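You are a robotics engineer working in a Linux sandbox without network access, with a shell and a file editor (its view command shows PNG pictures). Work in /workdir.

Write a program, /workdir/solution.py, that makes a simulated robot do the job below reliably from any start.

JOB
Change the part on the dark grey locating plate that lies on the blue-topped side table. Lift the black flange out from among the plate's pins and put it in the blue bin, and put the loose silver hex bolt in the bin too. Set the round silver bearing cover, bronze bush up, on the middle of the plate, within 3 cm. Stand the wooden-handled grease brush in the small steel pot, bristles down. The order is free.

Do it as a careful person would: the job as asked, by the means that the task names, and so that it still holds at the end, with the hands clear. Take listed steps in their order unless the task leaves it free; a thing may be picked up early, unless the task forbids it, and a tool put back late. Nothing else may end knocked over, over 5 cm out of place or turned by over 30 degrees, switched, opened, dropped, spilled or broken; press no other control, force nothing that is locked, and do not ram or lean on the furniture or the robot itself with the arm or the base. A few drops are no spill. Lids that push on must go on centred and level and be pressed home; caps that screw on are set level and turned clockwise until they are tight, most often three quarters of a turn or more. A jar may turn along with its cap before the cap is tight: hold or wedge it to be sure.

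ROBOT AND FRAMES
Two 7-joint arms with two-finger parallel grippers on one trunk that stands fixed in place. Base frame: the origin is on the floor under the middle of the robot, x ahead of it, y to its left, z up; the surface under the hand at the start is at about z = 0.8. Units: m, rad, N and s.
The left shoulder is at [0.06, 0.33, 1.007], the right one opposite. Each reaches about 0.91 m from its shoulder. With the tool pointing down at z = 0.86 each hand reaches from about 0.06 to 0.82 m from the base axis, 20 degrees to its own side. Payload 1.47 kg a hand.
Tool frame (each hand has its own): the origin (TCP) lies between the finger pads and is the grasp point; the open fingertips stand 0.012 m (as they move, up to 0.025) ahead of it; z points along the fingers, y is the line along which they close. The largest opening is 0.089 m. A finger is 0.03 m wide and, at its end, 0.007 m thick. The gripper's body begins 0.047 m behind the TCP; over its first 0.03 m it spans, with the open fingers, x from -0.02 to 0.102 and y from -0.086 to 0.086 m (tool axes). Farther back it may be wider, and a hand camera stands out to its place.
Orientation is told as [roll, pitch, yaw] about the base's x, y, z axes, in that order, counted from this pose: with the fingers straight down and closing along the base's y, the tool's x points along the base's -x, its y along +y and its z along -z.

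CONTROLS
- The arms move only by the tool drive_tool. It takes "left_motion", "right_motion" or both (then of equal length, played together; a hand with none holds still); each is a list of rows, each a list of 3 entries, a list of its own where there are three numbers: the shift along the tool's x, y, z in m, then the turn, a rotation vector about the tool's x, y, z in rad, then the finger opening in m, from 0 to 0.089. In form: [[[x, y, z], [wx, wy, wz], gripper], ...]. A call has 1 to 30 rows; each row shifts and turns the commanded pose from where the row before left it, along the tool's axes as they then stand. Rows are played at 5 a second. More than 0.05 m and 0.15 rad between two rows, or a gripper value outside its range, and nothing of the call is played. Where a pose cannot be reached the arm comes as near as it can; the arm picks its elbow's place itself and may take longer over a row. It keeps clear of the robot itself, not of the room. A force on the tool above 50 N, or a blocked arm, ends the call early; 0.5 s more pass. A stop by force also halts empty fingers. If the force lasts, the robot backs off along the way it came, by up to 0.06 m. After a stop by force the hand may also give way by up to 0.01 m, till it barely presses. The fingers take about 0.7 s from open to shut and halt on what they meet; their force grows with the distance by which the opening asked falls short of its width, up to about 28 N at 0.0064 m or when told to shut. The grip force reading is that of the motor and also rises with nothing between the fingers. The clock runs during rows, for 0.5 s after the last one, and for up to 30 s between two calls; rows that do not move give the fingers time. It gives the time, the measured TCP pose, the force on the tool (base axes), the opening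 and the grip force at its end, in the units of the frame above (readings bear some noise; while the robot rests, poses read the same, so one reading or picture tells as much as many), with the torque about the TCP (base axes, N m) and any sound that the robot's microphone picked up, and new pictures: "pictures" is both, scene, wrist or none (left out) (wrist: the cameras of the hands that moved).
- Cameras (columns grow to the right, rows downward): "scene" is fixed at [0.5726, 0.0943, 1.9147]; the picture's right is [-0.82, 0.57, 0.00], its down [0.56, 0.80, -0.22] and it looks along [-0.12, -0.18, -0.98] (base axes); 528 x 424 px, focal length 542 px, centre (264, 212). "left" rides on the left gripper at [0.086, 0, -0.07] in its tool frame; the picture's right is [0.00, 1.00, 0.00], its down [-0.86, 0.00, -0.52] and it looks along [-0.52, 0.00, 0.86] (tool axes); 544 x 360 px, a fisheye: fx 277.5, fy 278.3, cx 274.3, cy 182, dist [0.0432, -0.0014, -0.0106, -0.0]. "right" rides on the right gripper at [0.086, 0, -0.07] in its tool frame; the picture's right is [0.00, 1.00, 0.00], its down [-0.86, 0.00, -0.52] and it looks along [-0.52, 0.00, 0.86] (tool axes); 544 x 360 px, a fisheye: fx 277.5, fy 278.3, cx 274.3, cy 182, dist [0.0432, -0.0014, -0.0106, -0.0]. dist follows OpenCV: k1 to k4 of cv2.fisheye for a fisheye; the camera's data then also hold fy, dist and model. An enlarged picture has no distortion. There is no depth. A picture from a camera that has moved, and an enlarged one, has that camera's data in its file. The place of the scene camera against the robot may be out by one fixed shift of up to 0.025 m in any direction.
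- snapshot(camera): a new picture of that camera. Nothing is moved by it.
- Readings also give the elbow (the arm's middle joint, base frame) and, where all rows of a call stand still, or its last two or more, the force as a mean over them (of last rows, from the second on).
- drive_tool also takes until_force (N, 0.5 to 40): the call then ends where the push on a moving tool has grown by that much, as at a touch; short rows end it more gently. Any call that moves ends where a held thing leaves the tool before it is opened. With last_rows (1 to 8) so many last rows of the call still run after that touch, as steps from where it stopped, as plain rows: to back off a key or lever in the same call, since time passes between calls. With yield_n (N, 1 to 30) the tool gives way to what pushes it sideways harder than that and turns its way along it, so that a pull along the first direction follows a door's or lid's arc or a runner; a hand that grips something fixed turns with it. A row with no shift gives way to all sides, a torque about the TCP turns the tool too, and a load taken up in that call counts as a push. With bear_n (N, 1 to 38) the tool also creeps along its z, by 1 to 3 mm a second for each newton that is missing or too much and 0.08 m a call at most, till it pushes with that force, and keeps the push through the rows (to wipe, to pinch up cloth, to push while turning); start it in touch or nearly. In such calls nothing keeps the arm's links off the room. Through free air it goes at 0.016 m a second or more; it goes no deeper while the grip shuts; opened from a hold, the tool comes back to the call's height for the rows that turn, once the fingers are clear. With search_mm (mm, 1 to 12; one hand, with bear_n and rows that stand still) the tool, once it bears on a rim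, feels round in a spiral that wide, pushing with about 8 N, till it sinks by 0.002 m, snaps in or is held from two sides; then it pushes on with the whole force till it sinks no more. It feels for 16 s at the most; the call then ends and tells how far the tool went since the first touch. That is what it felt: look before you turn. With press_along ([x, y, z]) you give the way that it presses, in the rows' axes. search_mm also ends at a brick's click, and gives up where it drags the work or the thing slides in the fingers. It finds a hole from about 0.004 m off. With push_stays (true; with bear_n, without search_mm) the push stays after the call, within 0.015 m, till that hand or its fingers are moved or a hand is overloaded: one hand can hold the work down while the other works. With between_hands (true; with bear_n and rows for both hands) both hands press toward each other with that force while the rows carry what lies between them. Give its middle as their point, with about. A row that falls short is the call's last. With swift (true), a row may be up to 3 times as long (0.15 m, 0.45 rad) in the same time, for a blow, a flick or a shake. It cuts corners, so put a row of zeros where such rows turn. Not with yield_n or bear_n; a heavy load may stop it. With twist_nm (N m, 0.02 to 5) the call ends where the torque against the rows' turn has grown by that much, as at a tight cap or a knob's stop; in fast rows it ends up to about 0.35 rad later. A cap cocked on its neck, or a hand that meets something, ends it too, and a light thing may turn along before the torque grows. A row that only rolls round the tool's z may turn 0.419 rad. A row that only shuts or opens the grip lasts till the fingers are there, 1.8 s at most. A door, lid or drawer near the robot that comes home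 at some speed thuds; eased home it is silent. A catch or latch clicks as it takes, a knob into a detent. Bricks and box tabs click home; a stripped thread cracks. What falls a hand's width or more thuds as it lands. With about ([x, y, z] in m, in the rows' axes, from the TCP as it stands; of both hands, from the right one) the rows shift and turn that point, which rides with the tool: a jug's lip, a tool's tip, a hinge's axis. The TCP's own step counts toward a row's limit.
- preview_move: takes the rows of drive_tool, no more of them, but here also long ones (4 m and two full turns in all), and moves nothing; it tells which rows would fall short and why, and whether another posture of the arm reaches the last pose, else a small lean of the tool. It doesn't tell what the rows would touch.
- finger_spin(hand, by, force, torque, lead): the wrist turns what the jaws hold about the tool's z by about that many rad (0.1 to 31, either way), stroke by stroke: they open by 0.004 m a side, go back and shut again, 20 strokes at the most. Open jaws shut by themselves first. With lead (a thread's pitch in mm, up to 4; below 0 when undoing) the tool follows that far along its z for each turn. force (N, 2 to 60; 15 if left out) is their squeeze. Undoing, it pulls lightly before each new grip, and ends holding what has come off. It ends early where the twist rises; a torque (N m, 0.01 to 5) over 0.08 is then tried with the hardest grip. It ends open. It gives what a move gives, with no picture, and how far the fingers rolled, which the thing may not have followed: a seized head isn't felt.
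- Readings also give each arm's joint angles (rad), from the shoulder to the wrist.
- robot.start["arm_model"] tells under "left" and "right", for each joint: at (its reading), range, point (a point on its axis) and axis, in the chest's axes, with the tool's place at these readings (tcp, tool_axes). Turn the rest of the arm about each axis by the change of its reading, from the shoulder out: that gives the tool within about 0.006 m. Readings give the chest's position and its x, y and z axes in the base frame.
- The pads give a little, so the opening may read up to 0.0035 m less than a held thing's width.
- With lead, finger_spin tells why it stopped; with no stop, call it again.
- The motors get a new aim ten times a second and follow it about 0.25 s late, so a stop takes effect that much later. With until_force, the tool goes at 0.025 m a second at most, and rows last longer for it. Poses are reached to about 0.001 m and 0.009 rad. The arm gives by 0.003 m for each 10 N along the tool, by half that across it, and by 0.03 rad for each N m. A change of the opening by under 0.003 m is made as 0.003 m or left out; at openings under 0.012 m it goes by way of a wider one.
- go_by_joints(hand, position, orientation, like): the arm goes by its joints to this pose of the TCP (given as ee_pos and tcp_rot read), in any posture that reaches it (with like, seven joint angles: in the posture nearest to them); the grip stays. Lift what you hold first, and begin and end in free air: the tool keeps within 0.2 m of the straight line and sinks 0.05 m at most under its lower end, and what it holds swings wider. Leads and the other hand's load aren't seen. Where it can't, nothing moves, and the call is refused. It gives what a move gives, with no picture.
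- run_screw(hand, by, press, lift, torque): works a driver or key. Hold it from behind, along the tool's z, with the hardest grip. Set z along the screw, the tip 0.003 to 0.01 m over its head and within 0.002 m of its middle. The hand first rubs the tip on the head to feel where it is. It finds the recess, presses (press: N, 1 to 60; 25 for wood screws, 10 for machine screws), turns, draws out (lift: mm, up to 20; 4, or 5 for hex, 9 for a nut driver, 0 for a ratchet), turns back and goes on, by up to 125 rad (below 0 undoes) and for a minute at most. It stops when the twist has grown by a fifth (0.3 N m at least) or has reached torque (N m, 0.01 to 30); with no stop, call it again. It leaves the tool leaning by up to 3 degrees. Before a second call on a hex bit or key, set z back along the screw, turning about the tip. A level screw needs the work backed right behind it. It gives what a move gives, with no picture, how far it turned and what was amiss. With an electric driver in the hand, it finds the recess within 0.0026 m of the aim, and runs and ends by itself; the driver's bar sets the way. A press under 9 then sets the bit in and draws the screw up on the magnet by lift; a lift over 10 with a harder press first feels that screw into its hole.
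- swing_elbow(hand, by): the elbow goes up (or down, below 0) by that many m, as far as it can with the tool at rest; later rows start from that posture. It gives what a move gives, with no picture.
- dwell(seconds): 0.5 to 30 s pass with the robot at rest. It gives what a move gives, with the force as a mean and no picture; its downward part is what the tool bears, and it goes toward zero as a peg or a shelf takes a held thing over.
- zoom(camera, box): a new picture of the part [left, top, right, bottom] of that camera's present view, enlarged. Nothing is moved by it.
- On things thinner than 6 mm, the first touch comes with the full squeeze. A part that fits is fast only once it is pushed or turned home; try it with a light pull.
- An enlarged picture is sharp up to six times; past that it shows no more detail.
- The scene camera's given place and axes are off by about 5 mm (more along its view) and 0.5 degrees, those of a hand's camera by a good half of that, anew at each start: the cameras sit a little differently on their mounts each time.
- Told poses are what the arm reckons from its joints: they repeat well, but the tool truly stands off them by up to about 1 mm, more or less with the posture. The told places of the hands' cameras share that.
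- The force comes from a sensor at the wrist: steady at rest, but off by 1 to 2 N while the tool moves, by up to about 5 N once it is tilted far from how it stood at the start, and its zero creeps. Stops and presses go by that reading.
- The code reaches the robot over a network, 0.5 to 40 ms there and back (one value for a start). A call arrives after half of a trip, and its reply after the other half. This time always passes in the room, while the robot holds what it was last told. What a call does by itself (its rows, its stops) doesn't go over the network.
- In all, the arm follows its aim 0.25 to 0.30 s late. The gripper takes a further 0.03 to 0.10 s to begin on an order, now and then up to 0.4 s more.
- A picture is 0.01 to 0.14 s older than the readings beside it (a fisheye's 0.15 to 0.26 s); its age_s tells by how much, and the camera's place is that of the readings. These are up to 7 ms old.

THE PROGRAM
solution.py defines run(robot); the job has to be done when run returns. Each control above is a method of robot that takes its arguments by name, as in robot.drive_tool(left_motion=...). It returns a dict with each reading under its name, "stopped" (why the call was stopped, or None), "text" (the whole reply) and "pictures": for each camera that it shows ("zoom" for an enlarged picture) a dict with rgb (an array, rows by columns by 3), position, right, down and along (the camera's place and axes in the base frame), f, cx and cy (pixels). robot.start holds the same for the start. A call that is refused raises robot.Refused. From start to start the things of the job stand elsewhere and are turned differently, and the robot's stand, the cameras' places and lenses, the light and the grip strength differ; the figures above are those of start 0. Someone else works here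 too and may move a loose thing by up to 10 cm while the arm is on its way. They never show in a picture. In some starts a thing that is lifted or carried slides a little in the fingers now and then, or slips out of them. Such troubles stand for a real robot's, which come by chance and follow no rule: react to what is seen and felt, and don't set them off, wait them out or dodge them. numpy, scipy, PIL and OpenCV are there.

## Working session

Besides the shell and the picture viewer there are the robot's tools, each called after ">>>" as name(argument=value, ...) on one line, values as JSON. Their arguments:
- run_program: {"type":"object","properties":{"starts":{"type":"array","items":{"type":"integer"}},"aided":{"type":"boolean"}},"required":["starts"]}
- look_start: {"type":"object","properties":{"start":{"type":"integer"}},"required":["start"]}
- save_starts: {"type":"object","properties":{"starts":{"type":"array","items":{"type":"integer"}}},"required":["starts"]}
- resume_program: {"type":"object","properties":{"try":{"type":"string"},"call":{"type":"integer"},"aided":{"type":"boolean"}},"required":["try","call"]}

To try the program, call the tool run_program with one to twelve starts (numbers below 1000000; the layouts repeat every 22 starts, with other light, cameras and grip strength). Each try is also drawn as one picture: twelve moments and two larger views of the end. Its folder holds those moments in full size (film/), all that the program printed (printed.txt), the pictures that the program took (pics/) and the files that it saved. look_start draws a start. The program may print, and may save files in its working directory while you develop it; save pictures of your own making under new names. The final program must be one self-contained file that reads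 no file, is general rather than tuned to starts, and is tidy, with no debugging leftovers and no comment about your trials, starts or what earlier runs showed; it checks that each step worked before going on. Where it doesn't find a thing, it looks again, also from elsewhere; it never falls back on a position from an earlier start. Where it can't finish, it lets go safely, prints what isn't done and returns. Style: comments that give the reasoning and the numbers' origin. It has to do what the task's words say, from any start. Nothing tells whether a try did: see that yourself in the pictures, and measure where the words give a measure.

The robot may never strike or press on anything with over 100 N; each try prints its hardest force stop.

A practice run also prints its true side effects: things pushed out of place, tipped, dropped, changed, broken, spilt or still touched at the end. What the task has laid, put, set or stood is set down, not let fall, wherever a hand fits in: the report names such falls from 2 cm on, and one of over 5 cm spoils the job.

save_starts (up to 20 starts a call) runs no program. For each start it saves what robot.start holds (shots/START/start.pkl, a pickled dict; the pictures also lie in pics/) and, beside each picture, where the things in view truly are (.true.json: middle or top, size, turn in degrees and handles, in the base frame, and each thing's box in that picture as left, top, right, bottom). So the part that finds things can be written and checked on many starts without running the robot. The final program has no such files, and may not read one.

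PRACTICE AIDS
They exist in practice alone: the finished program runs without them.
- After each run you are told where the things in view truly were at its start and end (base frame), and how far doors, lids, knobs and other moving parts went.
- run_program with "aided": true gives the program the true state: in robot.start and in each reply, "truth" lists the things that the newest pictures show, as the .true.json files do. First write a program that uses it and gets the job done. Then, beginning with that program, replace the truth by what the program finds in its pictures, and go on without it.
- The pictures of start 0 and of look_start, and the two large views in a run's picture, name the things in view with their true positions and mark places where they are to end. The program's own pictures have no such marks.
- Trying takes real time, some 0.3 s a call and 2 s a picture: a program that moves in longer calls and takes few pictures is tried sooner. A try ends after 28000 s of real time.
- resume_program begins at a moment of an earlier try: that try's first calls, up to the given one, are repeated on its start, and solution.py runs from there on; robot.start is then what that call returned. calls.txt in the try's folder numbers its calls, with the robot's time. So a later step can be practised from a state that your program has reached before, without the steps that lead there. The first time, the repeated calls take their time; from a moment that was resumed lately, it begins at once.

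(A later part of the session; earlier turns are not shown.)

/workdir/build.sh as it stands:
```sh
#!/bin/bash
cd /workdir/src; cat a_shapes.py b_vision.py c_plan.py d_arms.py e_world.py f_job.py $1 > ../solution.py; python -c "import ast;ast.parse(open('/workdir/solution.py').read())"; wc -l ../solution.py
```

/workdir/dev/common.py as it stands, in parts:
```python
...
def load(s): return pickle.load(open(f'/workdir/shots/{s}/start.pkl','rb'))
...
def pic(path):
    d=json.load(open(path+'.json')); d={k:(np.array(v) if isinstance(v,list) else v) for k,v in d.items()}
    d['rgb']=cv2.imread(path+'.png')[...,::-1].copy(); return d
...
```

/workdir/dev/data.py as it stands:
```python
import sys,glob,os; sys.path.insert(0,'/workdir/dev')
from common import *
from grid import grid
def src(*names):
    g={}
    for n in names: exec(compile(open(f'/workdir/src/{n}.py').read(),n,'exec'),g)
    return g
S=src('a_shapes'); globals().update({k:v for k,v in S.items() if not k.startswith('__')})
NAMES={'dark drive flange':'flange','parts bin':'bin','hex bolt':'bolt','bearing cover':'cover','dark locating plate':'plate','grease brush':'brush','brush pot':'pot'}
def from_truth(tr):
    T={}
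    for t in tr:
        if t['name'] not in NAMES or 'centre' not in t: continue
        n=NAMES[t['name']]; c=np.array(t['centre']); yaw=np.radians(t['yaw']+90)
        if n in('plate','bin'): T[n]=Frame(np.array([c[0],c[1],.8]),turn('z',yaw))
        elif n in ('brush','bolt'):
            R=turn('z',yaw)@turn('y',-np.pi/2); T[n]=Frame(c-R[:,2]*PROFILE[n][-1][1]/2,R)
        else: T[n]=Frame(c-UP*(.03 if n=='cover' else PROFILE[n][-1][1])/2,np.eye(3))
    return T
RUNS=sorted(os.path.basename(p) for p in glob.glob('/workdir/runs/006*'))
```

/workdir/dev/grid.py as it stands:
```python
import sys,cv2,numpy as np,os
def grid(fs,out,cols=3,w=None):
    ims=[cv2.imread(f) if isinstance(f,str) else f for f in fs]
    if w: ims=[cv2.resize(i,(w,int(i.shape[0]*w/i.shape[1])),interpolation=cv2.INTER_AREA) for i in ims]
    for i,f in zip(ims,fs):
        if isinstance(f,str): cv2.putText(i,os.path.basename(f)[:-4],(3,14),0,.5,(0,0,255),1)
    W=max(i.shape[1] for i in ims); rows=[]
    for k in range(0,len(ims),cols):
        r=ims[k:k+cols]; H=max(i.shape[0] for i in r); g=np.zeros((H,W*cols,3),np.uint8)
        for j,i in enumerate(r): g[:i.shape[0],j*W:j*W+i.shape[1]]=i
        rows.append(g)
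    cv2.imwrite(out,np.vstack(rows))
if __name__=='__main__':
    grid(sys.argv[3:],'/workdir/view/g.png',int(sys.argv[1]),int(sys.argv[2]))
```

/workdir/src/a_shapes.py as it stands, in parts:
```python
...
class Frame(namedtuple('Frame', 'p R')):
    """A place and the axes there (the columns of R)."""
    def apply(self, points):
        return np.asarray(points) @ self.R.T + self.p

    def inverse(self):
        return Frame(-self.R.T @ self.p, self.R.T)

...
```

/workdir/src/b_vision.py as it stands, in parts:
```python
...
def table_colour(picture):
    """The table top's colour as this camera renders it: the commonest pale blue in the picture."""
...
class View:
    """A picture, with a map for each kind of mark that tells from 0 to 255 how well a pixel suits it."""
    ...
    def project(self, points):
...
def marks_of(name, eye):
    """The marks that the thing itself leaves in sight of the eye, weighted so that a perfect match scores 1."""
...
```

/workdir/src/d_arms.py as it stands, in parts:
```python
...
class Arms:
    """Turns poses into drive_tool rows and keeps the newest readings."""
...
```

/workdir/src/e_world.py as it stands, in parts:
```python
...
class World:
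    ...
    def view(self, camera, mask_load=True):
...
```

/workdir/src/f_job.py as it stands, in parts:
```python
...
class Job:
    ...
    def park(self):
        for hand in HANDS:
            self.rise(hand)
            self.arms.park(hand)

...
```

>>> run_program(starts=[22,23,26,27,28,32,34,35,38,40,42,43], aided=true)

```text
start 22: the program ran to its end; ended at 418 s after 243 calls; force stops 0; side effects: none; picture: runs/009_start22/film.png
truly, at the start (base frame, m): dark drive flange middle [0.73, -0.05, 0.846], turned -90.0 degrees; parts bin middle [0.401, 0.117, 0.862], turned -94.0 degrees; hex bolt middle [0.326, -0.007, 0.807], turned -90.0 degrees; bearing cover middle [0.494, -0.15, 0.815], turned 99.0 degrees; dark locating plate middle [0.73, -0.05, 0.846], turned -90.0 degrees; grease brush middle [0.31, -0.155, 0.811], turned -90.0 degrees; brush pot top [0.289, -0.085, 0.804], turned 129.0 degrees; brush pot middle [0.289, -0.085, 0.84], turned 129.0 degrees; bronze bush of cover one middle [0.494, -0.15, 0.834], slid to 0.0 (shut 0.0, open 0.014)
truly, at the end (base frame, m): dark drive flange middle [0.436, 0.112, 0.836], turned -65.0 degrees; parts bin middle [0.401, 0.117, 0.862], turned -94.0 degrees; hex bolt middle [0.327, 0.12, 0.811], turned -102.0 degrees; bearing cover middle [0.73, -0.051, 0.829], turned 88.0 degrees; dark locating plate middle [0.73, -0.05, 0.846], turned -90.0 degrees; grease brush middle [0.288, -0.086, 0.886], turned -83.0 degrees; brush pot top [0.289, -0.085, 0.804], turned 129.0 degrees
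truly, parts that move: bronze bush of cover one slides from 0 (shut) to 14 (open) mm: 0 at the start, 0 to 0 on the way, 0 at the end
Setback: stopped in row 20 (right hand): the held thing left the tool
Setback: the bolt is not where it was
Setback: the pose was not reached

start 23: the program ran to its end; ended at 246 s after 147 calls; force stops 0; side effects: none; picture: runs/009_start23/film.png
truly, at the start (base frame, m): dark drive flange middle [0.78, -0.05, 0.846], turned -90.0 degrees; parts bin middle [0.511, 0.217, 0.862], turned -14.0 degrees; hex bolt middle [0.376, -0.007, 0.807], turned -90.0 degrees; bearing cover middle [0.542, -0.203, 0.815], turned 16.0 degrees; dark locating plate middle [0.78, -0.05, 0.846], turned -90.0 degrees; grease brush middle [0.36, -0.155, 0.811], turned -90.0 degrees; brush pot top [0.591, 0.014, 0.804], turned 152.0 degrees; bronze bush of cover one middle [0.542, -0.203, 0.834], slid to 0.0 (shut 0.0, open 0.014)
truly, at the end (base frame, m): dark drive flange middle [0.504, 0.187, 0.836], turned -75.0 degrees; parts bin middle [0.511, 0.217, 0.862], turned -14.0 degrees; hex bolt middle [0.525, 0.279, 0.811], turned -12.0 degrees; bearing cover middle [0.78, -0.05, 0.829], turned 17.0 degrees; dark locating plate middle [0.78, -0.05, 0.846], turned -90.0 degrees; grease brush middle [0.588, 0.011, 0.886], turned 144.0 degrees; brush pot top [0.591, 0.014, 0.804], turned 152.0 degrees
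truly, parts that move: bronze bush of cover one slides from 0 (shut) to 14 (open) mm: 0 at the start, 0 to 0 on the way, 0 at the end

start 26: the program ran to its end; ended at 316 s after 183 calls; force stops 0; side effects: none; picture: runs/009_start26/film.png
truly, at the start (base frame, m): dark drive flange middle [0.78, -0.05, 0.846], turned -90.0 degrees; parts bin middle [0.535, 0.235, 0.862], turned 107.0 degrees; hex bolt middle [0.376, -0.007, 0.807], turned -90.0 degrees; bearing cover middle [0.579, -0.149, 0.815], turned -46.0 degrees; dark locating plate middle [0.78, -0.05, 0.846], turned -90.0 degrees; grease brush middle [0.36, -0.155, 0.811], turned -90.0 degrees; brush pot top [0.577, -0.005, 0.804], turned -145.0 degrees; bronze bush of cover one middle [0.579, -0.149, 0.834], slid to 0.0 (shut 0.0, open 0.014); brush pot middle [0.577, -0.005, 0.84], turned -145.0 degrees
truly, at the end (base frame, m): dark drive flange middle [0.505, 0.226, 0.836], turned -45.0 degrees; parts bin middle [0.535, 0.235, 0.862], turned 107.0 degrees; hex bolt middle [0.603, 0.255, 0.811], turned -82.0 degrees; bearing cover middle [0.781, -0.049, 0.829], turned -54.0 degrees; dark locating plate middle [0.78, -0.05, 0.846], turned -90.0 degrees; grease brush middle [0.577, -0.003, 0.886], turned -19.0 degrees; brush pot top [0.577, -0.005, 0.804], turned -145.0 degrees
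truly, parts that move: bronze bush of cover one slides from 0 (shut) to 14 (open) mm: 0 at the start, 0 to 0 on the way, 0 at the end
Setback: stopped in row 4 (right hand): the force on the tool changed by as much as was asked

start 27: the program ran to its end; ended at 241 s after 151 calls; force stops 0; side effects: housing dark was pushed out of place; picture: runs/009_start27/film.png
truly, at the start (base frame, m): dark drive flange middle [0.73, -0.1, 0.846], turned -90.0 degrees; parts bin middle [0.37, 0.117, 0.862], turned -49.0 degrees; hex bolt middle [0.326, -0.057, 0.807], turned -90.0 degrees; bearing cover middle [0.478, -0.271, 0.815], turned 113.0 degrees; dark locating plate middle [0.73, -0.1, 0.846], turned -90.0 degrees; grease brush middle [0.31, -0.205, 0.811], turned -90.0 degrees; brush pot top [0.534, -0.132, 0.804], turned -141.0 degrees; bronze bush of cover one middle [0.478, -0.271, 0.834], slid to 0.0 (shut 0.0, open 0.014); brush pot middle [0.534, -0.132, 0.84], turned -141.0 degrees
truly, at the end (base frame, m): dark drive flange middle [0.384, 0.134, 0.836], turned -19.0 degrees; parts bin middle [0.37, 0.117, 0.862], turned -49.0 degrees; hex bolt middle [0.316, 0.068, 0.811], turned -52.0 degrees; bearing cover middle [0.731, -0.1, 0.829], turned 113.0 degrees; dark locating plate middle [0.73, -0.1, 0.846], turned -90.0 degrees; grease brush middle [0.535, -0.132, 0.886], turned -28.0 degrees; brush pot top [0.534, -0.132, 0.804], turned -141.0 degrees
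truly, parts that move: bronze bush of cover one slides from 0 (shut) to 14 (open) mm: 0 at the start, 0 to 0 on the way, 0 at the end

start 28: the program ran to its end; ended at 292 s after 181 calls; force stops 0; side effects: none; picture: runs/009_start28/film.png
truly, at the start (base frame, m): dark drive flange middle [0.73, -0.1, 0.846], turned -90.0 degrees; parts bin middle [0.473, 0.211, 0.862], turned 95.0 degrees; hex bolt middle [0.326, -0.057, 0.807], turned -90.0 degrees; bearing cover middle [0.483, -0.172, 0.815], turned -148.0 degrees; dark locating plate middle [0.73, -0.1, 0.846], turned -90.0 degrees; grease brush middle [0.31, -0.205, 0.811], turned -90.0 degrees; brush pot top [0.508, -0.053, 0.804], turned -19.0 degrees; brush pot middle [0.508, -0.053, 0.84], turned -19.0 degrees; bronze bush of cover one middle [0.483, -0.172, 0.834], slid to 0.0 (shut 0.0, open 0.014)
truly, at the end (base frame, m): dark drive flange middle [0.452, 0.202, 0.836], turned -25.0 degrees; parts bin middle [0.473, 0.211, 0.862], turned 95.0 degrees; hex bolt middle [0.544, 0.219, 0.811], turned -92.0 degrees; bearing cover middle [0.731, -0.1, 0.829], turned -157.0 degrees; dark locating plate middle [0.73, -0.1, 0.846], turned -90.0 degrees; grease brush middle [0.509, -0.054, 0.886], turned 23.0 degrees; brush pot top [0.508, -0.053, 0.804], turned -19.0 degrees
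truly, parts that move: bronze bush of cover one slides from 0 (shut) to 14 (open) mm: 0 at the start, 0 to 0 on the way, 0 at the end

start 32: the program ran to its end; ended at 300 s after 179 calls; force stops 0; side effects: none; picture: runs/009_start32/film.png
truly, at the start (base frame, m): dark drive flange middle [0.78, -0.05, 0.846], turned -90.0 degrees; parts bin middle [0.504, 0.163, 0.862], turned 160.0 degrees; hex bolt middle [0.376, -0.007, 0.807], turned -90.0 degrees; bearing cover middle [0.589, -0.158, 0.815], turned 110.0 degrees; dark locating plate middle [0.78, -0.05, 0.846], turned -90.0 degrees; grease brush middle [0.36, -0.155, 0.811], turned -90.0 degrees; brush pot top [0.665, 0.155, 0.804], turned -89.0 degrees
truly, at the end (base frame, m): dark drive flange middle [0.497, 0.135, 0.836], turned -71.0 degrees; parts bin middle [0.504, 0.163, 0.862], turned 160.0 degrees; hex bolt middle [0.5, 0.205, 0.811], turned 73.0 degrees; bearing cover middle [0.781, -0.049, 0.829], turned 140.0 degrees; dark locating plate middle [0.78, -0.05, 0.846], turned -90.0 degrees; grease brush middle [0.665, 0.159, 0.886], turned -2.0 degrees; brush pot top [0.665, 0.155, 0.804], turned -89.0 degrees
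truly, parts that move: bronze bush of cover one slides from 0 (shut) to 14 (open) mm: 0 at the start, 0 to 0 on the way, 0 at the end
Setback: stopped in row 13 (left hand): the held thing left the tool
Setback: no grip on the bolt is in reach and has room
Setback: no grip on the bolt is in reach and has room
Setback: no grip on the bolt is in reach and has room
Setback: no grip on the bolt is in reach and has room
Setback: no grip on the bolt is in reach and has room
Setback: no grip on the bolt is in reach and has room
Setback: no grip on the bolt is in reach and has room
Not done: the bolt was not seen set down in its place (bin).

start 34: the program ran to its end; ended at 303 s after 175 calls; force stops 0; side effects: none; picture: runs/009_start34/film.png
truly, at the start (base frame, m): dark drive flange middle [0.73, -0.05, 0.846], turned -90.0 degrees; parts bin middle [0.465, 0.218, 0.862], turned -18.0 degrees; hex bolt middle [0.326, -0.007, 0.807], turned -90.0 degrees; bearing cover middle [0.465, -0.194, 0.815], turned -43.0 degrees; dark locating plate middle [0.73, -0.05, 0.846], turned -90.0 degrees; grease brush middle [0.31, -0.155, 0.811], turned -90.0 degrees; brush pot top [0.535, 0.019, 0.804], turned -33.0 degrees; bronze bush of cover one middle [0.465, -0.194, 0.834], slid to 0.0 (shut 0.0, open 0.014); brush pot middle [0.535, 0.019, 0.84], turned -33.0 degrees
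truly, at the end (base frame, m): dark drive flange middle [0.474, 0.246, 0.836], turned -44.0 degrees; parts bin middle [0.465, 0.218, 0.862], turned -18.0 degrees; hex bolt middle [0.443, 0.154, 0.811], turned -22.0 degrees; bearing cover middle [0.73, -0.052, 0.829], turned -43.0 degrees; dark locating plate middle [0.73, -0.05, 0.846], turned -90.0 degrees; grease brush middle [0.535, 0.017, 0.886], turned 159.0 degrees; brush pot top [0.535, 0.019, 0.804], turned -33.0 degrees
truly, parts that move: bronze bush of cover one slides from 0 (shut) to 14 (open) mm: 0 at the start, 0 to 0 on the way, 0 at the end

start 35: the program ran to its end; ended at 300 s after 175 calls; force stops 0; side effects: none; picture: runs/009_start35/film.png
truly, at the start (base frame, m): dark drive flange middle [0.78, -0.05, 0.846], turned -90.0 degrees; parts bin middle [0.471, 0.169, 0.862], turned 86.0 degrees; hex bolt middle [0.376, -0.007, 0.807], turned -90.0 degrees; bearing cover middle [0.544, -0.22, 0.815], turned 124.0 degrees; dark locating plate middle [0.78, -0.05, 0.846], turned -90.0 degrees; grease brush middle [0.36, -0.155, 0.811], turned -90.0 degrees; brush pot top [0.483, -0.02, 0.804], turned -19.0 degrees; brush pot middle [0.483, -0.02, 0.84], turned -19.0 degrees; bronze bush of cover one middle [0.544, -0.22, 0.834], slid to 0.0 (shut 0.0, open 0.014)
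truly, at the end (base frame, m): dark drive flange middle [0.441, 0.17, 0.836], turned 5.0 degrees; parts bin middle [0.471, 0.169, 0.862], turned 86.0 degrees; hex bolt middle [0.544, 0.164, 0.811], turned 98.0 degrees; bearing cover middle [0.782, -0.049, 0.829], turned 163.0 degrees; dark locating plate middle [0.78, -0.05, 0.846], turned -90.0 degrees; grease brush middle [0.482, -0.022, 0.886], turned 137.0 degrees; brush pot top [0.483, -0.02, 0.804], turned -19.0 degrees
truly, parts that move: bronze bush of cover one slides from 0 (shut) to 14 (open) mm: 0 at the start, 0 to 0 on the way, 0 at the end

start 38: the program ran to its end; ended at 360 s after 192 calls; force stops 0; side effects: none; picture: runs/009_start38/film.png
truly, at the start (base frame, m): dark drive flange middle [0.78, -0.05, 0.846], turned -90.0 degrees; parts bin middle [0.401, 0.172, 0.862], turned 164.0 degrees; hex bolt middle [0.376, -0.007, 0.807], turned -90.0 degrees; bearing cover middle [0.573, -0.102, 0.815], turned 31.0 degrees; dark locating plate middle [0.78, -0.05, 0.846], turned -90.0 degrees; grease brush middle [0.36, -0.155, 0.811], turned -90.0 degrees; brush pot top [0.453, -0.081, 0.804], turned -82.0 degrees; brush pot middle [0.453, -0.081, 0.84], turned -82.0 degrees; bronze bush of cover one middle [0.573, -0.102, 0.834], slid to 0.0 (shut 0.0, open 0.014)
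truly, at the end (base frame, m): dark drive flange middle [0.39, 0.135, 0.836], turned -177.0 degrees; parts bin middle [0.401, 0.172, 0.862], turned 164.0 degrees; hex bolt middle [0.425, 0.245, 0.811], turned 167.0 degrees; bearing cover middle [0.781, -0.05, 0.829], turned 2.0 degrees; dark locating plate middle [0.78, -0.05, 0.846], turned -90.0 degrees; grease brush middle [0.455, -0.079, 0.886], turned -52.0 degrees; brush pot top [0.453, -0.081, 0.804], turned -82.0 degrees
truly, parts that move: bronze bush of cover one slides from 0 (shut) to 14 (open) mm: 0 at the start, 0 to 0 on the way, 0 at the end
Setback: the flange is not where it was
Not done: the brush was not seen set down in its place (pot).

start 40: the program ran to its end; ended at 311 s after 183 calls; force stops 0; side effects: none; picture: runs/009_start40/film.png
truly, at the start (base frame, m): dark drive flange middle [0.78, 0.0, 0.846], turned -90.0 degrees; parts bin middle [0.424, 0.247, 0.862], turned -96.0 degrees; hex bolt middle [0.376, 0.043, 0.807], turned -90.0 degrees; bearing cover middle [0.544, -0.153, 0.815], turned 47.0 degrees; dark locating plate middle [0.78, 0.0, 0.846], turned -90.0 degrees; grease brush middle [0.36, -0.105, 0.811], turned -90.0 degrees; brush pot top [0.565, -0.022, 0.804], turned 120.0 degrees; bronze bush of cover one middle [0.544, -0.153, 0.834], slid to 0.0 (shut 0.0, open 0.014); brush pot middle [0.565, -0.022, 0.84], turned 120.0 degrees
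truly, at the end (base frame, m): dark drive flange middle [0.461, 0.242, 0.836], turned 35.0 degrees; parts bin middle [0.424, 0.247, 0.862], turned -96.0 degrees; hex bolt middle [0.367, 0.251, 0.811], turned -102.0 degrees; bearing cover middle [0.781, -0.001, 0.829], turned 36.0 degrees; dark locating plate middle [0.78, 0.0, 0.846], turned -90.0 degrees; grease brush middle [0.563, -0.024, 0.886], turned 129.0 degrees; brush pot top [0.565, -0.022, 0.804], turned 120.0 degrees
truly, parts that move: bronze bush of cover one slides from 0 (shut) to 14 (open) mm: 0 at the start, 0 to 0 on the way, 0 at the end
Setback: the flange is not where it was

start 42: the program ran to its end; ended at 991 s after 538 calls; force stops 1, the hardest at 50 N; side effects: brush on the floor; picture: runs/009_start42/film.png
truly, at the start (base frame, m): dark drive flange middle [0.78, -0.05, 0.846], turned -90.0 degrees; parts bin middle [0.459, 0.104, 0.862], turned -90.0 degrees; hex bolt middle [0.376, -0.007, 0.807], turned -90.0 degrees; bearing cover middle [0.53, -0.207, 0.815], turned -12.0 degrees; dark locating plate middle [0.78, -0.05, 0.846], turned -90.0 degrees; grease brush middle [0.36, -0.155, 0.811], turned -90.0 degrees; brush pot top [0.535, -0.048, 0.804], turned 85.0 degrees; bronze bush of cover one middle [0.53, -0.207, 0.834], slid to 0.0 (shut 0.0, open 0.014); brush pot middle [0.535, -0.048, 0.84], turned 85.0 degrees
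truly, at the end (base frame, m): dark drive flange middle [0.482, 0.106, 0.836], turned -5.0 degrees; parts bin middle [0.459, 0.104, 0.862], turned -90.0 degrees; hex bolt middle [0.521, 0.105, 0.823], turned 18.0 degrees; bearing cover middle [0.782, -0.049, 0.829], turned 4.0 degrees; dark locating plate middle [0.78, -0.05, 0.846], turned -90.0 degrees; brush pot top [0.535, -0.048, 0.804], turned 85.0 degrees
truly, parts that move: bronze bush of cover one slides from 0 (shut) to 14 (open) mm: 0 at the start, 0 to 0 on the way, 0 at the end
Setback: stopped in row 10 (right hand): the held thing left the tool
Setback: the flange is not where it was
Setback: the flange is not where it was
Setback: the flange is not where it was
Setback: the flange is not where it was
Setback: the flange is not where it was
Setback: the bolt does not stay where it was seen
Setback: the bolt does not stay where it was seen
Setback: the bolt does not stay where it was seen
Setback: the bolt does not stay where it was seen
Setback: the bolt does not stay where it was seen
Setback: the bolt does not stay where it was seen
Setback: the bolt slipped out of the fingers
Setback: stopped in row 15 (left hand): the held thing left the tool
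Setback: stopped in row 9 (right hand): the held thing left the tool
Setback: stopped in row 8 (left hand): the held thing left the tool
Not done: the bolt was not seen set down in its place (bin).
Not done: the brush was not seen set down in its place (pot).

start 43: the program ran to its end; ended at 440 s after 242 calls; force stops 0; side effects: none; picture: runs/009_start43/film.png
truly, at the start (base frame, m): dark drive flange middle [0.73, -0.1, 0.846], turned -90.0 degrees; parts bin middle [0.573, 0.22, 0.862], turned -87.0 degrees; hex bolt middle [0.326, -0.057, 0.807], turned -90.0 degrees; bearing cover middle [0.516, -0.211, 0.815], turned 63.0 degrees; dark locating plate middle [0.73, -0.1, 0.846], turned -90.0 degrees; grease brush middle [0.31, -0.205, 0.811], turned -90.0 degrees; brush pot top [0.549, -0.052, 0.804], turned -73.0 degrees; bronze bush of cover one middle [0.516, -0.211, 0.834], slid to 0.0 (shut 0.0, open 0.014); brush pot middle [0.549, -0.052, 0.84], turned -73.0 degrees
truly, at the end (base frame, m): dark drive flange middle [0.303, 0.34, 0.882], turned -35.0 degrees; parts bin middle [0.573, 0.22, 0.862], turned -87.0 degrees; hex bolt middle [0.326, -0.057, 0.807], turned -90.0 degrees; bearing cover middle [0.516, -0.211, 0.815], turned 63.0 degrees; dark locating plate middle [0.73, -0.1, 0.846], turned -90.0 degrees; grease brush middle [0.31, -0.205, 0.811], turned -90.0 degrees; brush pot top [0.549, -0.052, 0.804], turned -73.0 degrees
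truly, parts that move: bronze bush of cover one slides from 0 (shut) to 14 (open) mm: 0 at the start, 0 to 0 on the way, 0 at the end
Setback: the flange could not be set down
Setback: stopped in row 3 (left hand): the force on the tool changed by as much as was asked
Setback: stopped in row 3 (left hand): the force on the tool changed by as much as was asked
Setback: stopped in row 2 (left hand): the force on the tool changed by as much as was asked
Setback: stopped in row 3 (left hand): the force on the tool changed by as much as was asked
Setback: stopped in row 3 (left hand): the force on the tool changed by as much as was asked
Not done: the flange was not seen set down in its place (bin).
Not done: the bolt was not seen set down in its place (bin).
Not done: the cover was not seen set down in its place (plate).
Not done: the brush was not seen set down in its place (pot).
```

```bash
cd /workdir; cut -c1-190 runs/009_start43/log.txt | head -50; echo; cut -c1-170 runs/009_start27/log.txt | grep -E "PLAN|put|stop|preview"
```

```text
 10  20.1 survey bol 334!! missing ['plate', 'bin', 'flange', 'cover', 'pot', 'brush'] [('flange', [0.73, -0.1, 0.846], 0), ('bin', [0.573, 0.22, 0.862], 0), ('cover', [0.516, -0.211, 0.815]
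 22  48.1 survey bol 335!! missing ['plate', 'bin', 'flange', 'cover', 'pot', 'brush'] [('flange', [0.73, -0.1, 0.846], 0), ('bin', [0.573, 0.22, 0.862], 0), ('cover', [0.516, -0.211, 0.815]
 33  76.7 PLAN flange staged right room 20 h20 t20 [ 0.73  -0.105  0.856] -> right room 14 h70 t20 [0.299 0.338 0.842]
 35  80.3 look right flange bol 335!! bin 2 pla 1 fla 2
 37  83.9 look right flange bol 335!! bin 2 pla 1 fla 2
 39  87.4 look right flange bol 335!! bin 2 pla 1 fla 2
 42  92.3 look right None bol 335!! bin 2 pla 3 *fla 2 [-0.001 -0.001  0.008] 0.0465
 43  92.3   put True right room 14 h70 t20 [0.3   0.338 0.84 ]
 45  98.3 look right None bol 335!! bin 2 pla 3 *fla 2 [-0.    -0.001  0.008] 0.0465
 46 103.6 stop stopped in row 7 (right hand): the force on the tool changed by as much as was asked; the  [([0.3007, 0.3387, 0.8933], [-0.4, -0.3, -7.9], 0.0465)]
 47 103.6 look right None bol 341!! bin 2 pla 3 *fla 2 [-0.    -0.001  0.009] 0.0465
 48 105.2 stop stopped in row 2 (right hand): the force on the tool changed by as much as was asked; the  [([0.2996, 0.3359, 0.8933], [-0.1, 0.7, -7.1], 0.0465)]
 49 105.2 look right None bol 341!! bin 2 pla 3 *fla 2 [-0.    -0.001  0.009] 0.0465
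 49 105.2 SETBACK in transfer the flange could not be set down
 50 105.2 look right None bol 342!! bin 2 pla 3 *fla 2 [-0.    -0.001  0.009] 0.0465
 51 105.2   put True right room 14 h70 t23 [0.3   0.337 0.84 ]
 52 107.5 stop stopped in row 2 (right hand): the force on the tool changed by as much as was asked; the  [([0.3, 0.3365, 0.8935], [-0.3, 1.1, -8.3], 0.0465)]
 53 107.5 look right None bol 342!! bin 2 pla 3 *fla 2 [-0.    -0.001  0.009] 0.0465
 53 107.5   put True right room 20 h70 t24 [0.3   0.336 0.841]
 54 109.3 stop stopped in row 2 (right hand): the force on the tool changed by as much as was asked; the  [([0.2999, 0.3362, 0.8935], [-0.7, -0.3, -7.1], 0.0465)]
 55 109.3 look right None bol 342!! bin 2 pla 3 *fla 3 [ 0.    -0.001  0.009] 0.0465
 56 111.1 stop stopped in row 3 (right hand): the force on the tool changed by as much as was asked; the  [([0.3, 0.3357, 0.8936], [-0.4, -0.6, -8.2], 0.0465)]
 65 127.5 survey fla 12!! pot 463!! bol 342!! missing ['plate', 'bin', 'cover', 'brush'] [('bin', [0.573, 0.22, 0.862], 0), ('cover', [0.516, -0.211, 0.815], 0), ('plate', [0.73, -0.1, 0.846
 78 163.8 PLAN flange  left room 8 h130 t8 [0.305 0.354 0.854] -> left room 8 h-40 t8 [0.622 0.217 0.857]
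 80 167.3   follow flange None (360, 544, 3)
 80 167.3   follow pot False (360, 544, 3)
 84 167.3   follow flange None (848, 1056, 3)
 84 167.3 look left flange fla 12!! pot 463!! bol 350!! bin 7 pla 3
 86 171.4   follow flange None (360, 544, 3)
 86 171.4   follow pot False (360, 544, 3)
 86 171.4   follow bolt False (360, 544, 3)
 90 171.4   follow flange None (848, 1056, 3)
 90 171.4 look left flange fla 12!! pot 463!! bol 350!! bin 7 pla 3
 91 174.2 stop stopped in row 3 (left hand): the force on the tool changed by as much as was asked; the c [([0.3053, 0.3541, 0.882], [-0.3, 0.3, 1.6], 0.072)]
 91 174.2 SETBACK in transfer stopped in row 3 (left hand): the force on the tool changed by as much as was asked; the commanded pose now lies on the row's line, as far along as the tool got
 98 181.5 survey fla 13!! pot 463!! bol 350!! missing ['plate', 'bin', 'cover', 'brush'] [('bin', [0.573, 0.22, 0.862], 0), ('cover', [0.516, -0.211, 0.815], 0), ('plate', [0.73, -0.1, 0.846
111 218.7 PLAN flange  left room 8 h-60 t8 [0.312 0.345 0.854] -> left room 8 h-50 t8 [0.613 0.216 0.857]
113 223.1   follow flange None (360, 544, 3)
113 223.1   follow pot False (360, 544, 3)
113 223.1   follow bolt False (360, 544, 3)
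117 223.1   follow flange None (848, 1056, 3)
117 223.1 look left flange fla 13!! pot 463!! bol 350!! bin 6 pla 5
119 227.1   follow flange None (360, 544, 3)
119 227.1   follow pot False (360, 544, 3)
123 227.1   follow flange None (848, 1056, 3)
123 227.1 look left flange fla 13!! pot 463!! bol 330!! bin 6 pla 5
124 230.0 stop stopped in row 3 (left hand): the force on the tool changed by as much as was asked; the c [([0.3129, 0.3449, 0.8818], [-0.5, 0.1, 1.4], 0.072)]
124 230.0 SETBACK in transfer stopped in row 3 (left hand): the force on the tool changed by as much as was asked; the commanded pose now lies on the row's line, as far along as the tool got
131 238.2 survey fla 12!! pot 463!! bol 330!! missing ['plate', 'bin', 'cover', 'brush'] [('bin', [0.573, 0.22, 0.862], 0), ('cover', [0.516, -0.211, 0.815], 0), ('plate', [0.73, -0.1, 0.846
144 274.9 PLAN flange  left room 8 h140 t8 [0.304 0.354 0.854] -> left room 8 h50 t8 [0.609 0.225 0.857]

 19  37.0 PLAN flange  right room 20 h20 t14 [ 0.739 -0.097  0.868] -> right room 8 h90 t14 [0.4   0.154 0.857]
 29  58.6   put False right room 8 h90 t14 [0.386 0.145 0.855]
 37  70.6   put False right room 6 h90 t15 [0.384 0.142 0.855]
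 38  74.5 stop stopped in row 11 (right hand): the force on the tool changed by as much as was asked; the [([0.3845, 0.1417, 0.8588], [-0.2, 0.2, -10.0], 0.0467)]
 54  90.2 PLAN bolt  left room 10 h309 t-10 [ 0.324 -0.055  0.829] -> left room 8 h30 t-10 [0.309 0.068 0.833]
 64 115.6   put False left room 8 h30 t-10 [0.309 0.068 0.832]
 73 129.5 stop stopped in row 12 (left hand): the force on the tool changed by as much as was asked; the  [([0.31, 0.0648, 0.8315], [0.3, 0.3, 0.7], 0.01)]
 88 143.2 PLAN cover  right room 20 h10 t20 [ 0.48  -0.27   0.837] -> right room 20 h20 t20 [ 0.733 -0.099  0.851]
 98 163.5   put False right room 20 h10 t20 [ 0.732 -0.099  0.849]
103 176.7 stop stopped in row 11 (right hand): the force on the tool changed by as much as was asked; the [([0.7331, -0.1004, 0.8511], [0.6, 0.3, -1.5], 0.0505)]
114 189.7 preview left hand would fall short: row 8, 9, 10 (row 8: the arm would meet the other arm; short by 0.021 m and 0.017 rad; another posture of the arm reaches 
115 189.7 preview left hand would fall short: row 9, 10, 14, 15, 16, 17, 18 (row 9: the arm would meet the other arm; short by 0.118 m and 0.0 rad; another posture of t
116 189.7 preview left hand would fall short: row 8, 9, 10, 11 (row 8: the arm would meet the other arm; short by 0.054 m and 0.052 rad; another posture of the arm reac
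117 189.7 preview left hand would fall short: row 9 (row 9: the arm would meet the other arm; short by 0.007 m and 0.0 rad; another posture of the arm reaches the last 
118 189.7 preview left hand would fall short: row 8, 9, 10, 11 (row 8: the arm would meet the other arm; short by 0.046 m and 0.052 rad; another posture of the arm reac
119 189.7 PLAN brush  left room 20 h360 t20 [ 0.283 -0.203  0.83 ] -> left room 14 h60 t-70 [ 0.546 -0.116  0.916]
130 215.1 preview left hand would fall short: row 4, 5, 6, 7, 8, 9 (row 4: the arm is stretched; short by 0.019 m and 0.209 rad; another posture of the arm reaches the 
131 215.1   put False left room 10 h60 t-71 [ 0.547 -0.114  0.915]
140 229.5 stop stopped in row 11 (left hand): the force on the tool changed by as much as was asked; the  [([0.5477, -0.1139, 0.9132], [-0.3, -0.3, 0.3], 0.02)]
```

View /workdir/runs/009_start27/film.png

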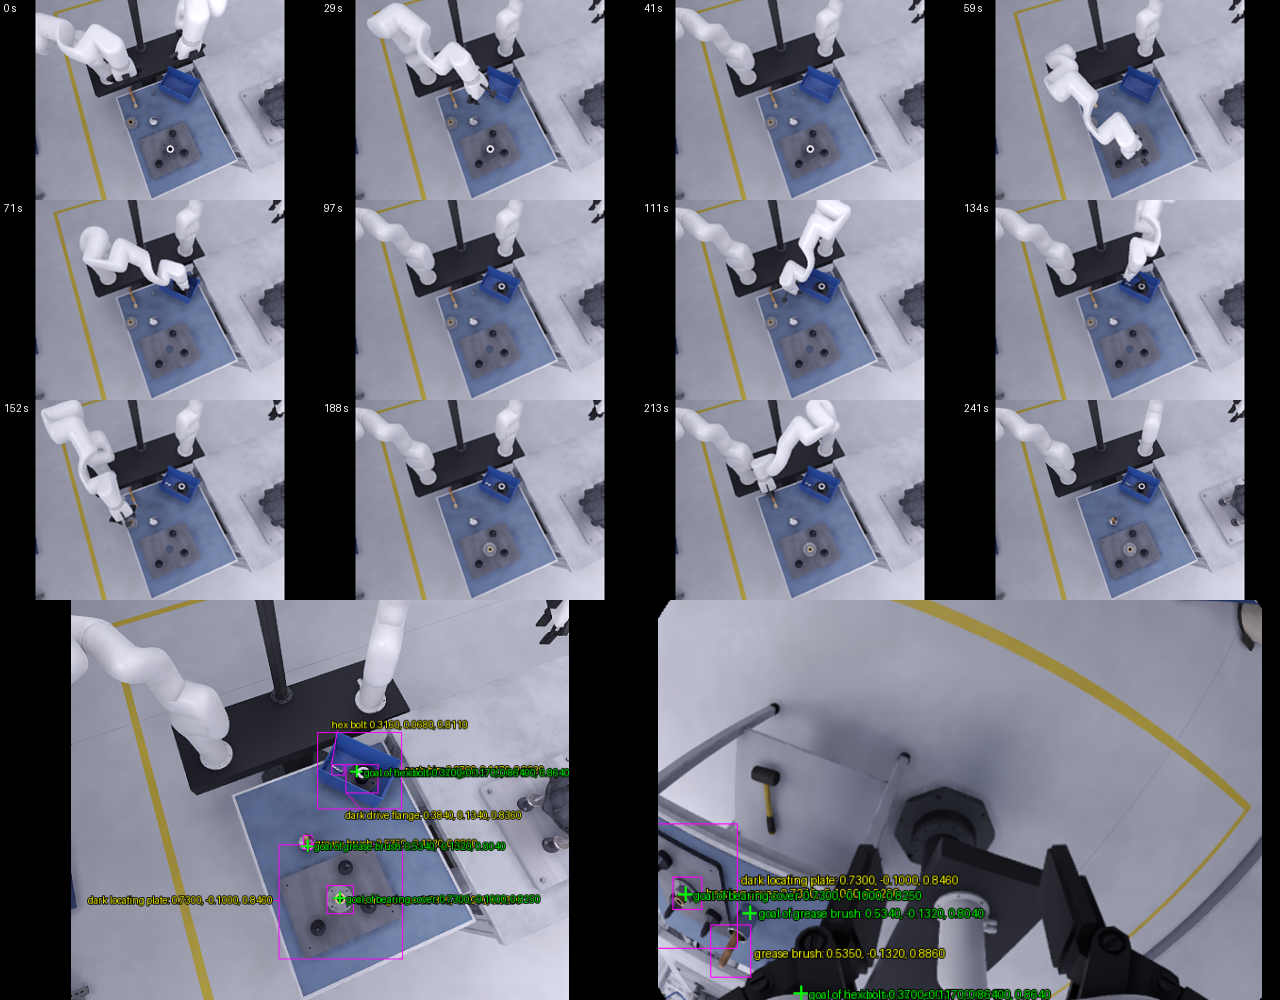

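```bash
cd /workdir && tail -14 runs/009_start27/calls.txt; cat > dev/recs.py <<'E'
from data import *
G=src('a_shapes','b_vision','c_plan','d_arms','e_world','f_job'); globals().update({k:v for k,v in G.items() if not k.startswith('__') and k!='run'})
def views(run):
    f=open(f'/workdir/runs/{run}/views.pkl','rb'); out=[]
    try:
        while True: out.append(pickle.load(f))
    except Exception: pass
    return out
def picture(r): return dict(r['pic'],rgb=cv2.imdecode(r['pic']['rgb'],1))
def mkview(r,colour=None):
    v=View(picture(r),r['colour'] if colour is None else colour,(),Frame(*r['error'])); v.covered=cv2.imdecode(r['covered'],0); return v
def things(r): return {n:Frame(*f) for n,f in r['things'].items()}
def true(r): return {n:Frame(*f) for n,f in from_truth(r['truth'].values()).items()}
def draw(view,found,S=2):
    im=cv2.resize(view.picture['rgb'][...,::-1],None,fx=S,fy=S,interpolation=cv2.INTER_CUBIC)
    for n,f in found.items():
        m=marks_of(n,f.inverse().apply(view.camera.p))
        for uv,k,w in zip(view.project(f.apply(m.points))*S-.5,m.kinds,m.weights):
            if k==4: cv2.circle(im,tuple(np.round(np.clip(uv,-1e4,1e4)*16).astype(int)),10,(0,255,0),-1,cv2.LINE_AA,4)
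    return im
E
cd dev; python - <<'E'
from recs import *
for r in views('009_start27')[-9:]: print(r['n'],r['cam'],r['readings']['left_ee_pos'],r['readings']['left_joint angles'],r['readings']['left_elbow'])
import re
for d in sorted(glob.glob('/workdir/runs/009*')):
    c=[l.split() for l in open(d+'/calls.txt') if re.match(r'\d+ [\d.]+ s',l)]
    print(d[-8:],[round(float(b[1])-float(a[1]),1) for a,b in zip(c,c[1:]) if b[3]=='go_by_joints'])
for d in sorted(glob.glob('/workdir/runs/009*')):
    print(d[-8:],[np.exp(table_colour(pic(d+'/pics/000_'+c))).round() for c in ('scene','left','right')])
grid(['/workdir/runs/009_start43/pics/000_%s.png'%c for c in ('scene','left','right')],'/workdir/view/g.png',3,500)
print(load(0)['arm_model']['left'])
E
```

```text
138 226.4 s drive_tool
139 226.4 s snapshot
140 229.5 s drive_tool
141 229.5 s snapshot
142 231.4 s drive_tool
143 233.7 s drive_tool
144 234.7 s drive_tool
145 238.1 s drive_tool
146 238.8 s drive_tool
147 241.3 s go_by_joints
148 241.3 s zoom
149 241.4 s zoom
150 241.4 s zoom
151 241.4 s zoom
122 left [0.2821, -0.2029, 0.973] [0.955, 0.3, 0.389, 1.712, -0.506, 1.112, 1.541] [0.1209, 0.2101, 1.273]
124 left [0.2824, -0.2056, 0.8856] [1.018, 0.4, 0.3, 1.817, -0.576, 0.922, 1.637] [0.1308, 0.185, 1.257]
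126 left [0.2824, -0.2055, 0.83] [1.038, 0.49, 0.267, 1.847, -0.649, 0.824, 1.709] [0.1412, 0.165, 1.242]
129 left [0.2822, -0.2046, 0.9754] [1.011, 0.298, 0.328, 1.702, -0.49, 1.114, 1.52] [0.1169, 0.208, 1.2719]
133 left [0.5468, -0.1144, 1.0552] [0.103, 0.738, 0.459, 1.223, 0.956, 1.436, 1.272] [0.288, 0.2828, 1.192]
137 scene [0.5468, -0.1144, 1.0552] [0.103, 0.738, 0.459, 1.223, 0.956, 1.436, 1.272] [0.288, 0.2828, 1.192]
139 left [0.5471, -0.1139, 0.9332] [0.11, 0.888, 0.44, 1.306, 0.956, 1.346, 1.073] [0.3129, 0.2791, 1.1551]
141 left [0.5477, -0.1139, 0.9132] [0.112, 0.929, 0.438, 1.299, 0.958, 1.337, 1.042] [0.3189, 0.2779, 1.1449]
151 scene [0.2509, 0.7594, 1.1206] [-0.969, -0.01, -0.183, 1.613, 0.0, 1.541, -0.003] [0.0789, 0.375, 1.3009]
_start22 [2.1, 1.6, 1.5, 1.5, 1.5, 1.5, 1.4, 1.4, 1.5, 1.3, 1.5, 0.8]
_start23 [2.0, 1.8, 1.4, 1.3, 1.7, 1.1, 1.3]
_start26 [2.0, 2.1, 1.6, 1.6, 1.3, 1.3, 1.4, 1.7, 1.5]
_start27 [2.1, 1.8, 1.2, 1.2, 1.8, 1.2, 2.5]
_start28 [2.2, 1.9, 1.6, 3.8, 1.4, 0.8, 1.7, 0.9]
_start32 [2.1, 1.8, 1.4, 1.4, 1.4, 1.6, 1.2, 0.8]
_start34 [2.0, 1.8, 1.6, 1.6, 1.3, 1.2, 1.2, 2.3]
_start35 [2.1, 2.2, 1.3, 0.8, 1.0, 1.5, 1.1, 1.1]
_start38 [2.1, 1.9, 1.5, 1.2, 1.8, 1.8, 1.8, 1.6, 1.0, 0.9, 1.5]
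_start40 [1.9, 1.9, 1.7, 1.5, 1.7, 1.7, 1.7, 1.4, 1.3]
_start42 [2.0, 1.8, 1.5, 2.3, 1.7, 1.6, 1.7, 2.4, 0.8, 0.9, 1.0, 1.2, 1.2, 1.3, 1.3, 1.3, 2.7, 0.8, 1.7, 1.8, 1.1, 1.0, 1.1]
_start43 [2.0, 1.9, 1.4, 1.6, 1.4, 2.3, 1.3, 1.3, 1.4, 1.4, 1.2, 1.4, 1.4, 1.1, 1.4, 1.3, 1.1, 1.3, 1.3, 1.1, 1.4, 1.3, 1.0]
_start22 [array([ 98., 108., 140.], dtype=float32), array([112., 126., 161.], dtype=float32), array([117., 135., 173.], dtype=float32)]
_start23 [array([ 98., 117., 151.], dtype=float32), array([118., 145., 188.], dtype=float32), array([114., 135., 170.], dtype=float32)]
_start26 [array([102., 119., 152.], dtype=float32), array([ 96., 108., 134.], dtype=float32), array([111., 130., 162.], dtype=float32)]
_start27 [array([107., 118., 152.], dtype=float32), array([108., 120., 155.], dtype=float32), array([122., 139., 183.], dtype=float32)]
_start28 [array([105., 114., 138.], dtype=float32), array([115., 129., 156.], dtype=float32), array([102., 116., 144.], dtype=float32)]
_start32 [array([ 94., 107., 140.], dtype=float32), array([ 94., 107., 142.], dtype=float32), array([111., 126., 161.], dtype=float32)]
_start34 [array([117., 126., 154.], dtype=float32), array([109., 124., 158.], dtype=float32), array([123., 137., 174.], dtype=float32)]
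_start35 [array([112., 141., 186.], dtype=float32), array([115., 131., 164.], dtype=float32), array([ 97., 122., 161.], dtype=float32)]
_start38 [array([126., 150., 190.], dtype=float32), array([ 96., 114., 144.], dtype=float32), array([120., 143., 181.], dtype=float32)]
_start40 [array([120., 138., 177.], dtype=float32), array([117., 138., 178.], dtype=float32), array([118., 133., 167.], dtype=float32)]
_start42 [array([105., 122., 157.], dtype=float32), array([121., 141., 185.], dtype=float32), array([118., 139., 179.], dtype=float32)]
_start43 [array([ 86.,  91., 107.], dtype=float32), array([ 90., 115., 155.], dtype=float32), array([107., 125., 162.], dtype=float32)]
{'at': [0.86359, -0.23963, -0.23998, 1.45962, -0.05882, 1.91393, -2.53003], 'range': [[-3.05433, 3.05433], [-2.02458, 2.05949], [-3.05433, 3.05433], [-0.05236, 3.15905], [-3.05433, 3.05433], [-1.65806, 3.10669], [-3.05433, 3.05433]], 'point': [[0.06, 0.33, 0.0], [0.06, 0.33, 0.0], [0.0148, 0.3829, 0.2846], [0.0565, 0.3533, 0.2967], [0.3021, 0.1873, 0.485], [0.3021, 0.1873, 0.485], [0.3643, 0.1436, 0.388]], 'axis': [[0.0, 0.0, -1.0], [0.7602, 0.6497, 0.0], [0.1542, -0.1804, -0.9714], [0.5885, 0.8066, -0.0564], [-0.7717, 0.5395, -0.3369], [0.5733, 0.8194, -0.0011], [0.0002, 0.0012, 1.0]], 'slides': [False, False, False, False, False, False, False], 'tcp': [0.3643, 0.1434, 0.2382], 'tool_axes': [[-1.0, -0.001, 0.0003], [-0.001, 1.0, -0.0012], [-0.0002, -0.0012, -1.0]]}
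```

View /workdir/view/g.png

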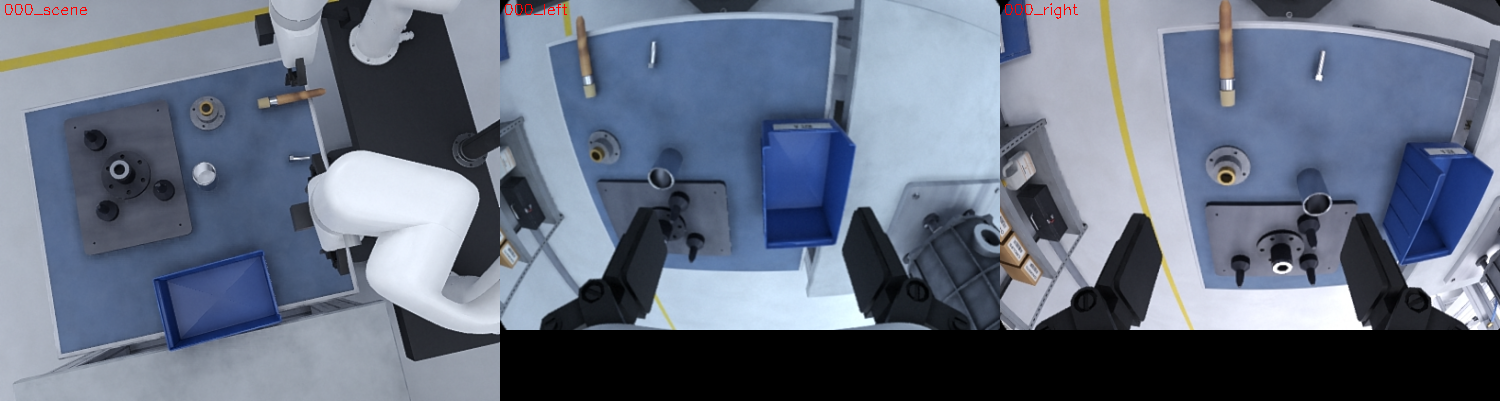

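```bash
cd /workdir && cat > src/z_test.py <<'E'

def run(robot):
    import pickle
    st=dict(robot.start); print(list(st.keys()))
    class R:
        def __getattr__(s,k):
            def f(**a):
                if k=='drive_tool':
                    rows=a['left_motion']
                    for i in range(0,len(rows),4):
                        r=robot.drive_tool(left_motion=rows[i:i+4],pictures='scene'); print(k,r['time_s'],r['left_ee_pos'],r['left_force'],r['left_joint angles'],r['left_elbow'],r['stopped'],r.get('heard'))
                    return r
                r=getattr(robot,k)(**a); print(k,r['time_s'],r['left_ee_pos'],r['left_force'],r['left_joint angles'],r['stopped'],r.get('heard')); robot.snapshot(camera='scene'); robot.snapshot(camera='left'); return r
            return f
    r=R(); st['arm_model']={'left':{'point':[0,[.06,.33,0]]},'right':{'point':[0,[.06,-.33,0]]}}; r.start=st
    Arms(r).park('left')
E
./build.sh z_test.py
```

```text
1392 ../solution.py
```

>>> resume_program(try="009_start27", call=143, aided=true)

```text
start 27: the program ran to its end; ended at 249 s after 12 calls; force stops 0; side effects: none; picture: runs/010_start27/film.png
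truly, at the start (base frame, m): dark drive flange middle [0.73, -0.1, 0.846], turned -90.0 degrees; parts bin middle [0.37, 0.117, 0.862], turned -49.0 degrees; hex bolt middle [0.326, -0.057, 0.807], turned -90.0 degrees; bearing cover middle [0.478, -0.271, 0.815], turned 113.0 degrees; dark locating plate middle [0.73, -0.1, 0.846], turned -90.0 degrees; grease brush middle [0.31, -0.205, 0.811], turned -90.0 degrees; brush pot top [0.534, -0.132, 0.804], turned -141.0 degrees; bronze bush of cover one middle [0.478, -0.271, 0.834], slid to 0.0 (shut 0.0, open 0.014); brush pot middle [0.534, -0.132, 0.84], turned -141.0 degrees
truly, at the end (base frame, m): dark drive flange middle [0.384, 0.134, 0.836], turned -19.0 degrees; parts bin middle [0.37, 0.117, 0.862], turned -49.0 degrees; hex bolt middle [0.316, 0.068, 0.811], turned -52.0 degrees; bearing cover middle [0.731, -0.1, 0.829], turned 113.0 degrees; dark locating plate middle [0.73, -0.1, 0.846], turned -90.0 degrees; grease brush middle [0.535, -0.132, 0.886], turned -28.0 degrees; brush pot top [0.534, -0.132, 0.804], turned -141.0 degrees
truly, parts that move: bronze bush of cover one slides from 0 (shut) to 14 (open) mm: 0 at the start, 0 to 0 on the way, 0 at the end
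['stopped', 'text', 'time_s', 'left_ee_pos', 'left_tcp_rot', 'left_force', 'left_moment', 'left_width', 'left_grip_force', 'left_joint angles', 'left_elbow', 'right_ee_pos', 'right_tcp_rot', 'right_force', 'right_moment', 'right_width', 'right_grip_force', 'right_joint angles', 'right_elbow', "left joints allow a turn about the tool's z of", 'chest position', 'chest axes', 'truth', 'pictures', 'arm_model']
drive_tool 235.2 [0.5749, -0.0568, 1.0724] [0.2, 0.0, -0.4] [0.031, 0.757, 0.436, 1.119, 0.906, 1.566, 1.307] [0.2951, 0.3008, 1.1871] None None
drive_tool 236.5 [0.6332, 0.0899, 1.0794] [0.0, -0.5, 0.2] [-0.079, 0.932, 0.353, 0.674, 0.737, 1.883, 1.379] [0.325, 0.3329, 1.142] None None
drive_tool 238.0 [0.6417, 0.1409, 1.0809] [0.0, -0.2, -0.1] [-0.103, 1.087, 0.4, 0.358, 0.641, 2.037, 1.436] [0.3419, 0.3389, 1.101] None None
drive_tool 240.2 [0.6052, 0.2886, 1.0737] [0.2, -0.5, 0.2] [-0.363, 0.702, 0.288, 0.909, 0.524, 1.99, 1.096] [0.278, 0.3969, 1.198] None None
drive_tool 241.7 [0.4945, 0.4036, 1.0732] [-0.1, 0.1, 0.0] [-0.552, 0.251, 0.173, 1.471, 0.387, 1.899, 0.763] [0.169, 0.3869, 1.2782] None None
drive_tool 243.1 [0.4053, 0.5339, 1.073] [-0.2, -0.5, 0.7] [-0.686, 0.04, 0.031, 1.674, 0.188, 1.792, 0.475] [0.111, 0.3691, 1.2981] None None
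drive_tool 245.3 [0.2835, 0.6361, 1.0772] [0.1, -0.2, 0.2] [-0.812, -0.192, -0.131, 1.901, 0.009, 1.602, 0.201] [0.0521, 0.331, 1.3051] None None
drive_tool 246.2 [0.25, 0.6572, 1.0786] [0.2, -0.2, 0.3] [-0.845, -0.243, -0.182, 1.95, -0.024, 1.548, 0.124] [0.04, 0.3212, 1.3042] None None
drive_tool 247.8 [0.2492, 0.6577, 1.0787] [0.2, 0.0, 0.4] [-0.845, -0.243, -0.183, 1.95, -0.026, 1.548, 0.122] [0.0388, 0.321, 1.304] None None
go_by_joints 249.1 [0.252, 0.7598, 1.1199] [0.3, -0.1, 0.2] [-1.054, -0.009, -0.096, 1.613, 0.002, 1.538, 0.0] None None
```

```bash
cd /workdir && ls runs/010_start27/pics/*.png | xargs -n1 basename | tr '\n' ' '; ls runs/009_start27/film; python dev/grid.py 2 700 $(ls runs/010_start27/pics/*left.png | tail -1) $(ls runs/010_start27/pics/*scene.png | tail -5 | head -1)
```

```text
171_scene.png 172_scene.png 173_scene.png 174_scene.png 175_scene.png 176_scene.png 177_scene.png 178_scene.png 179_scene.png 181_scene.png 182_left.png 00_0s.png
01_29s.png
02_41s.png
03_59s.png
04_71s.png
05_97s.png
06_111s.png
07_134s.png
08_152s.png
09_188s.png
10_213s.png
11_241s.png
```

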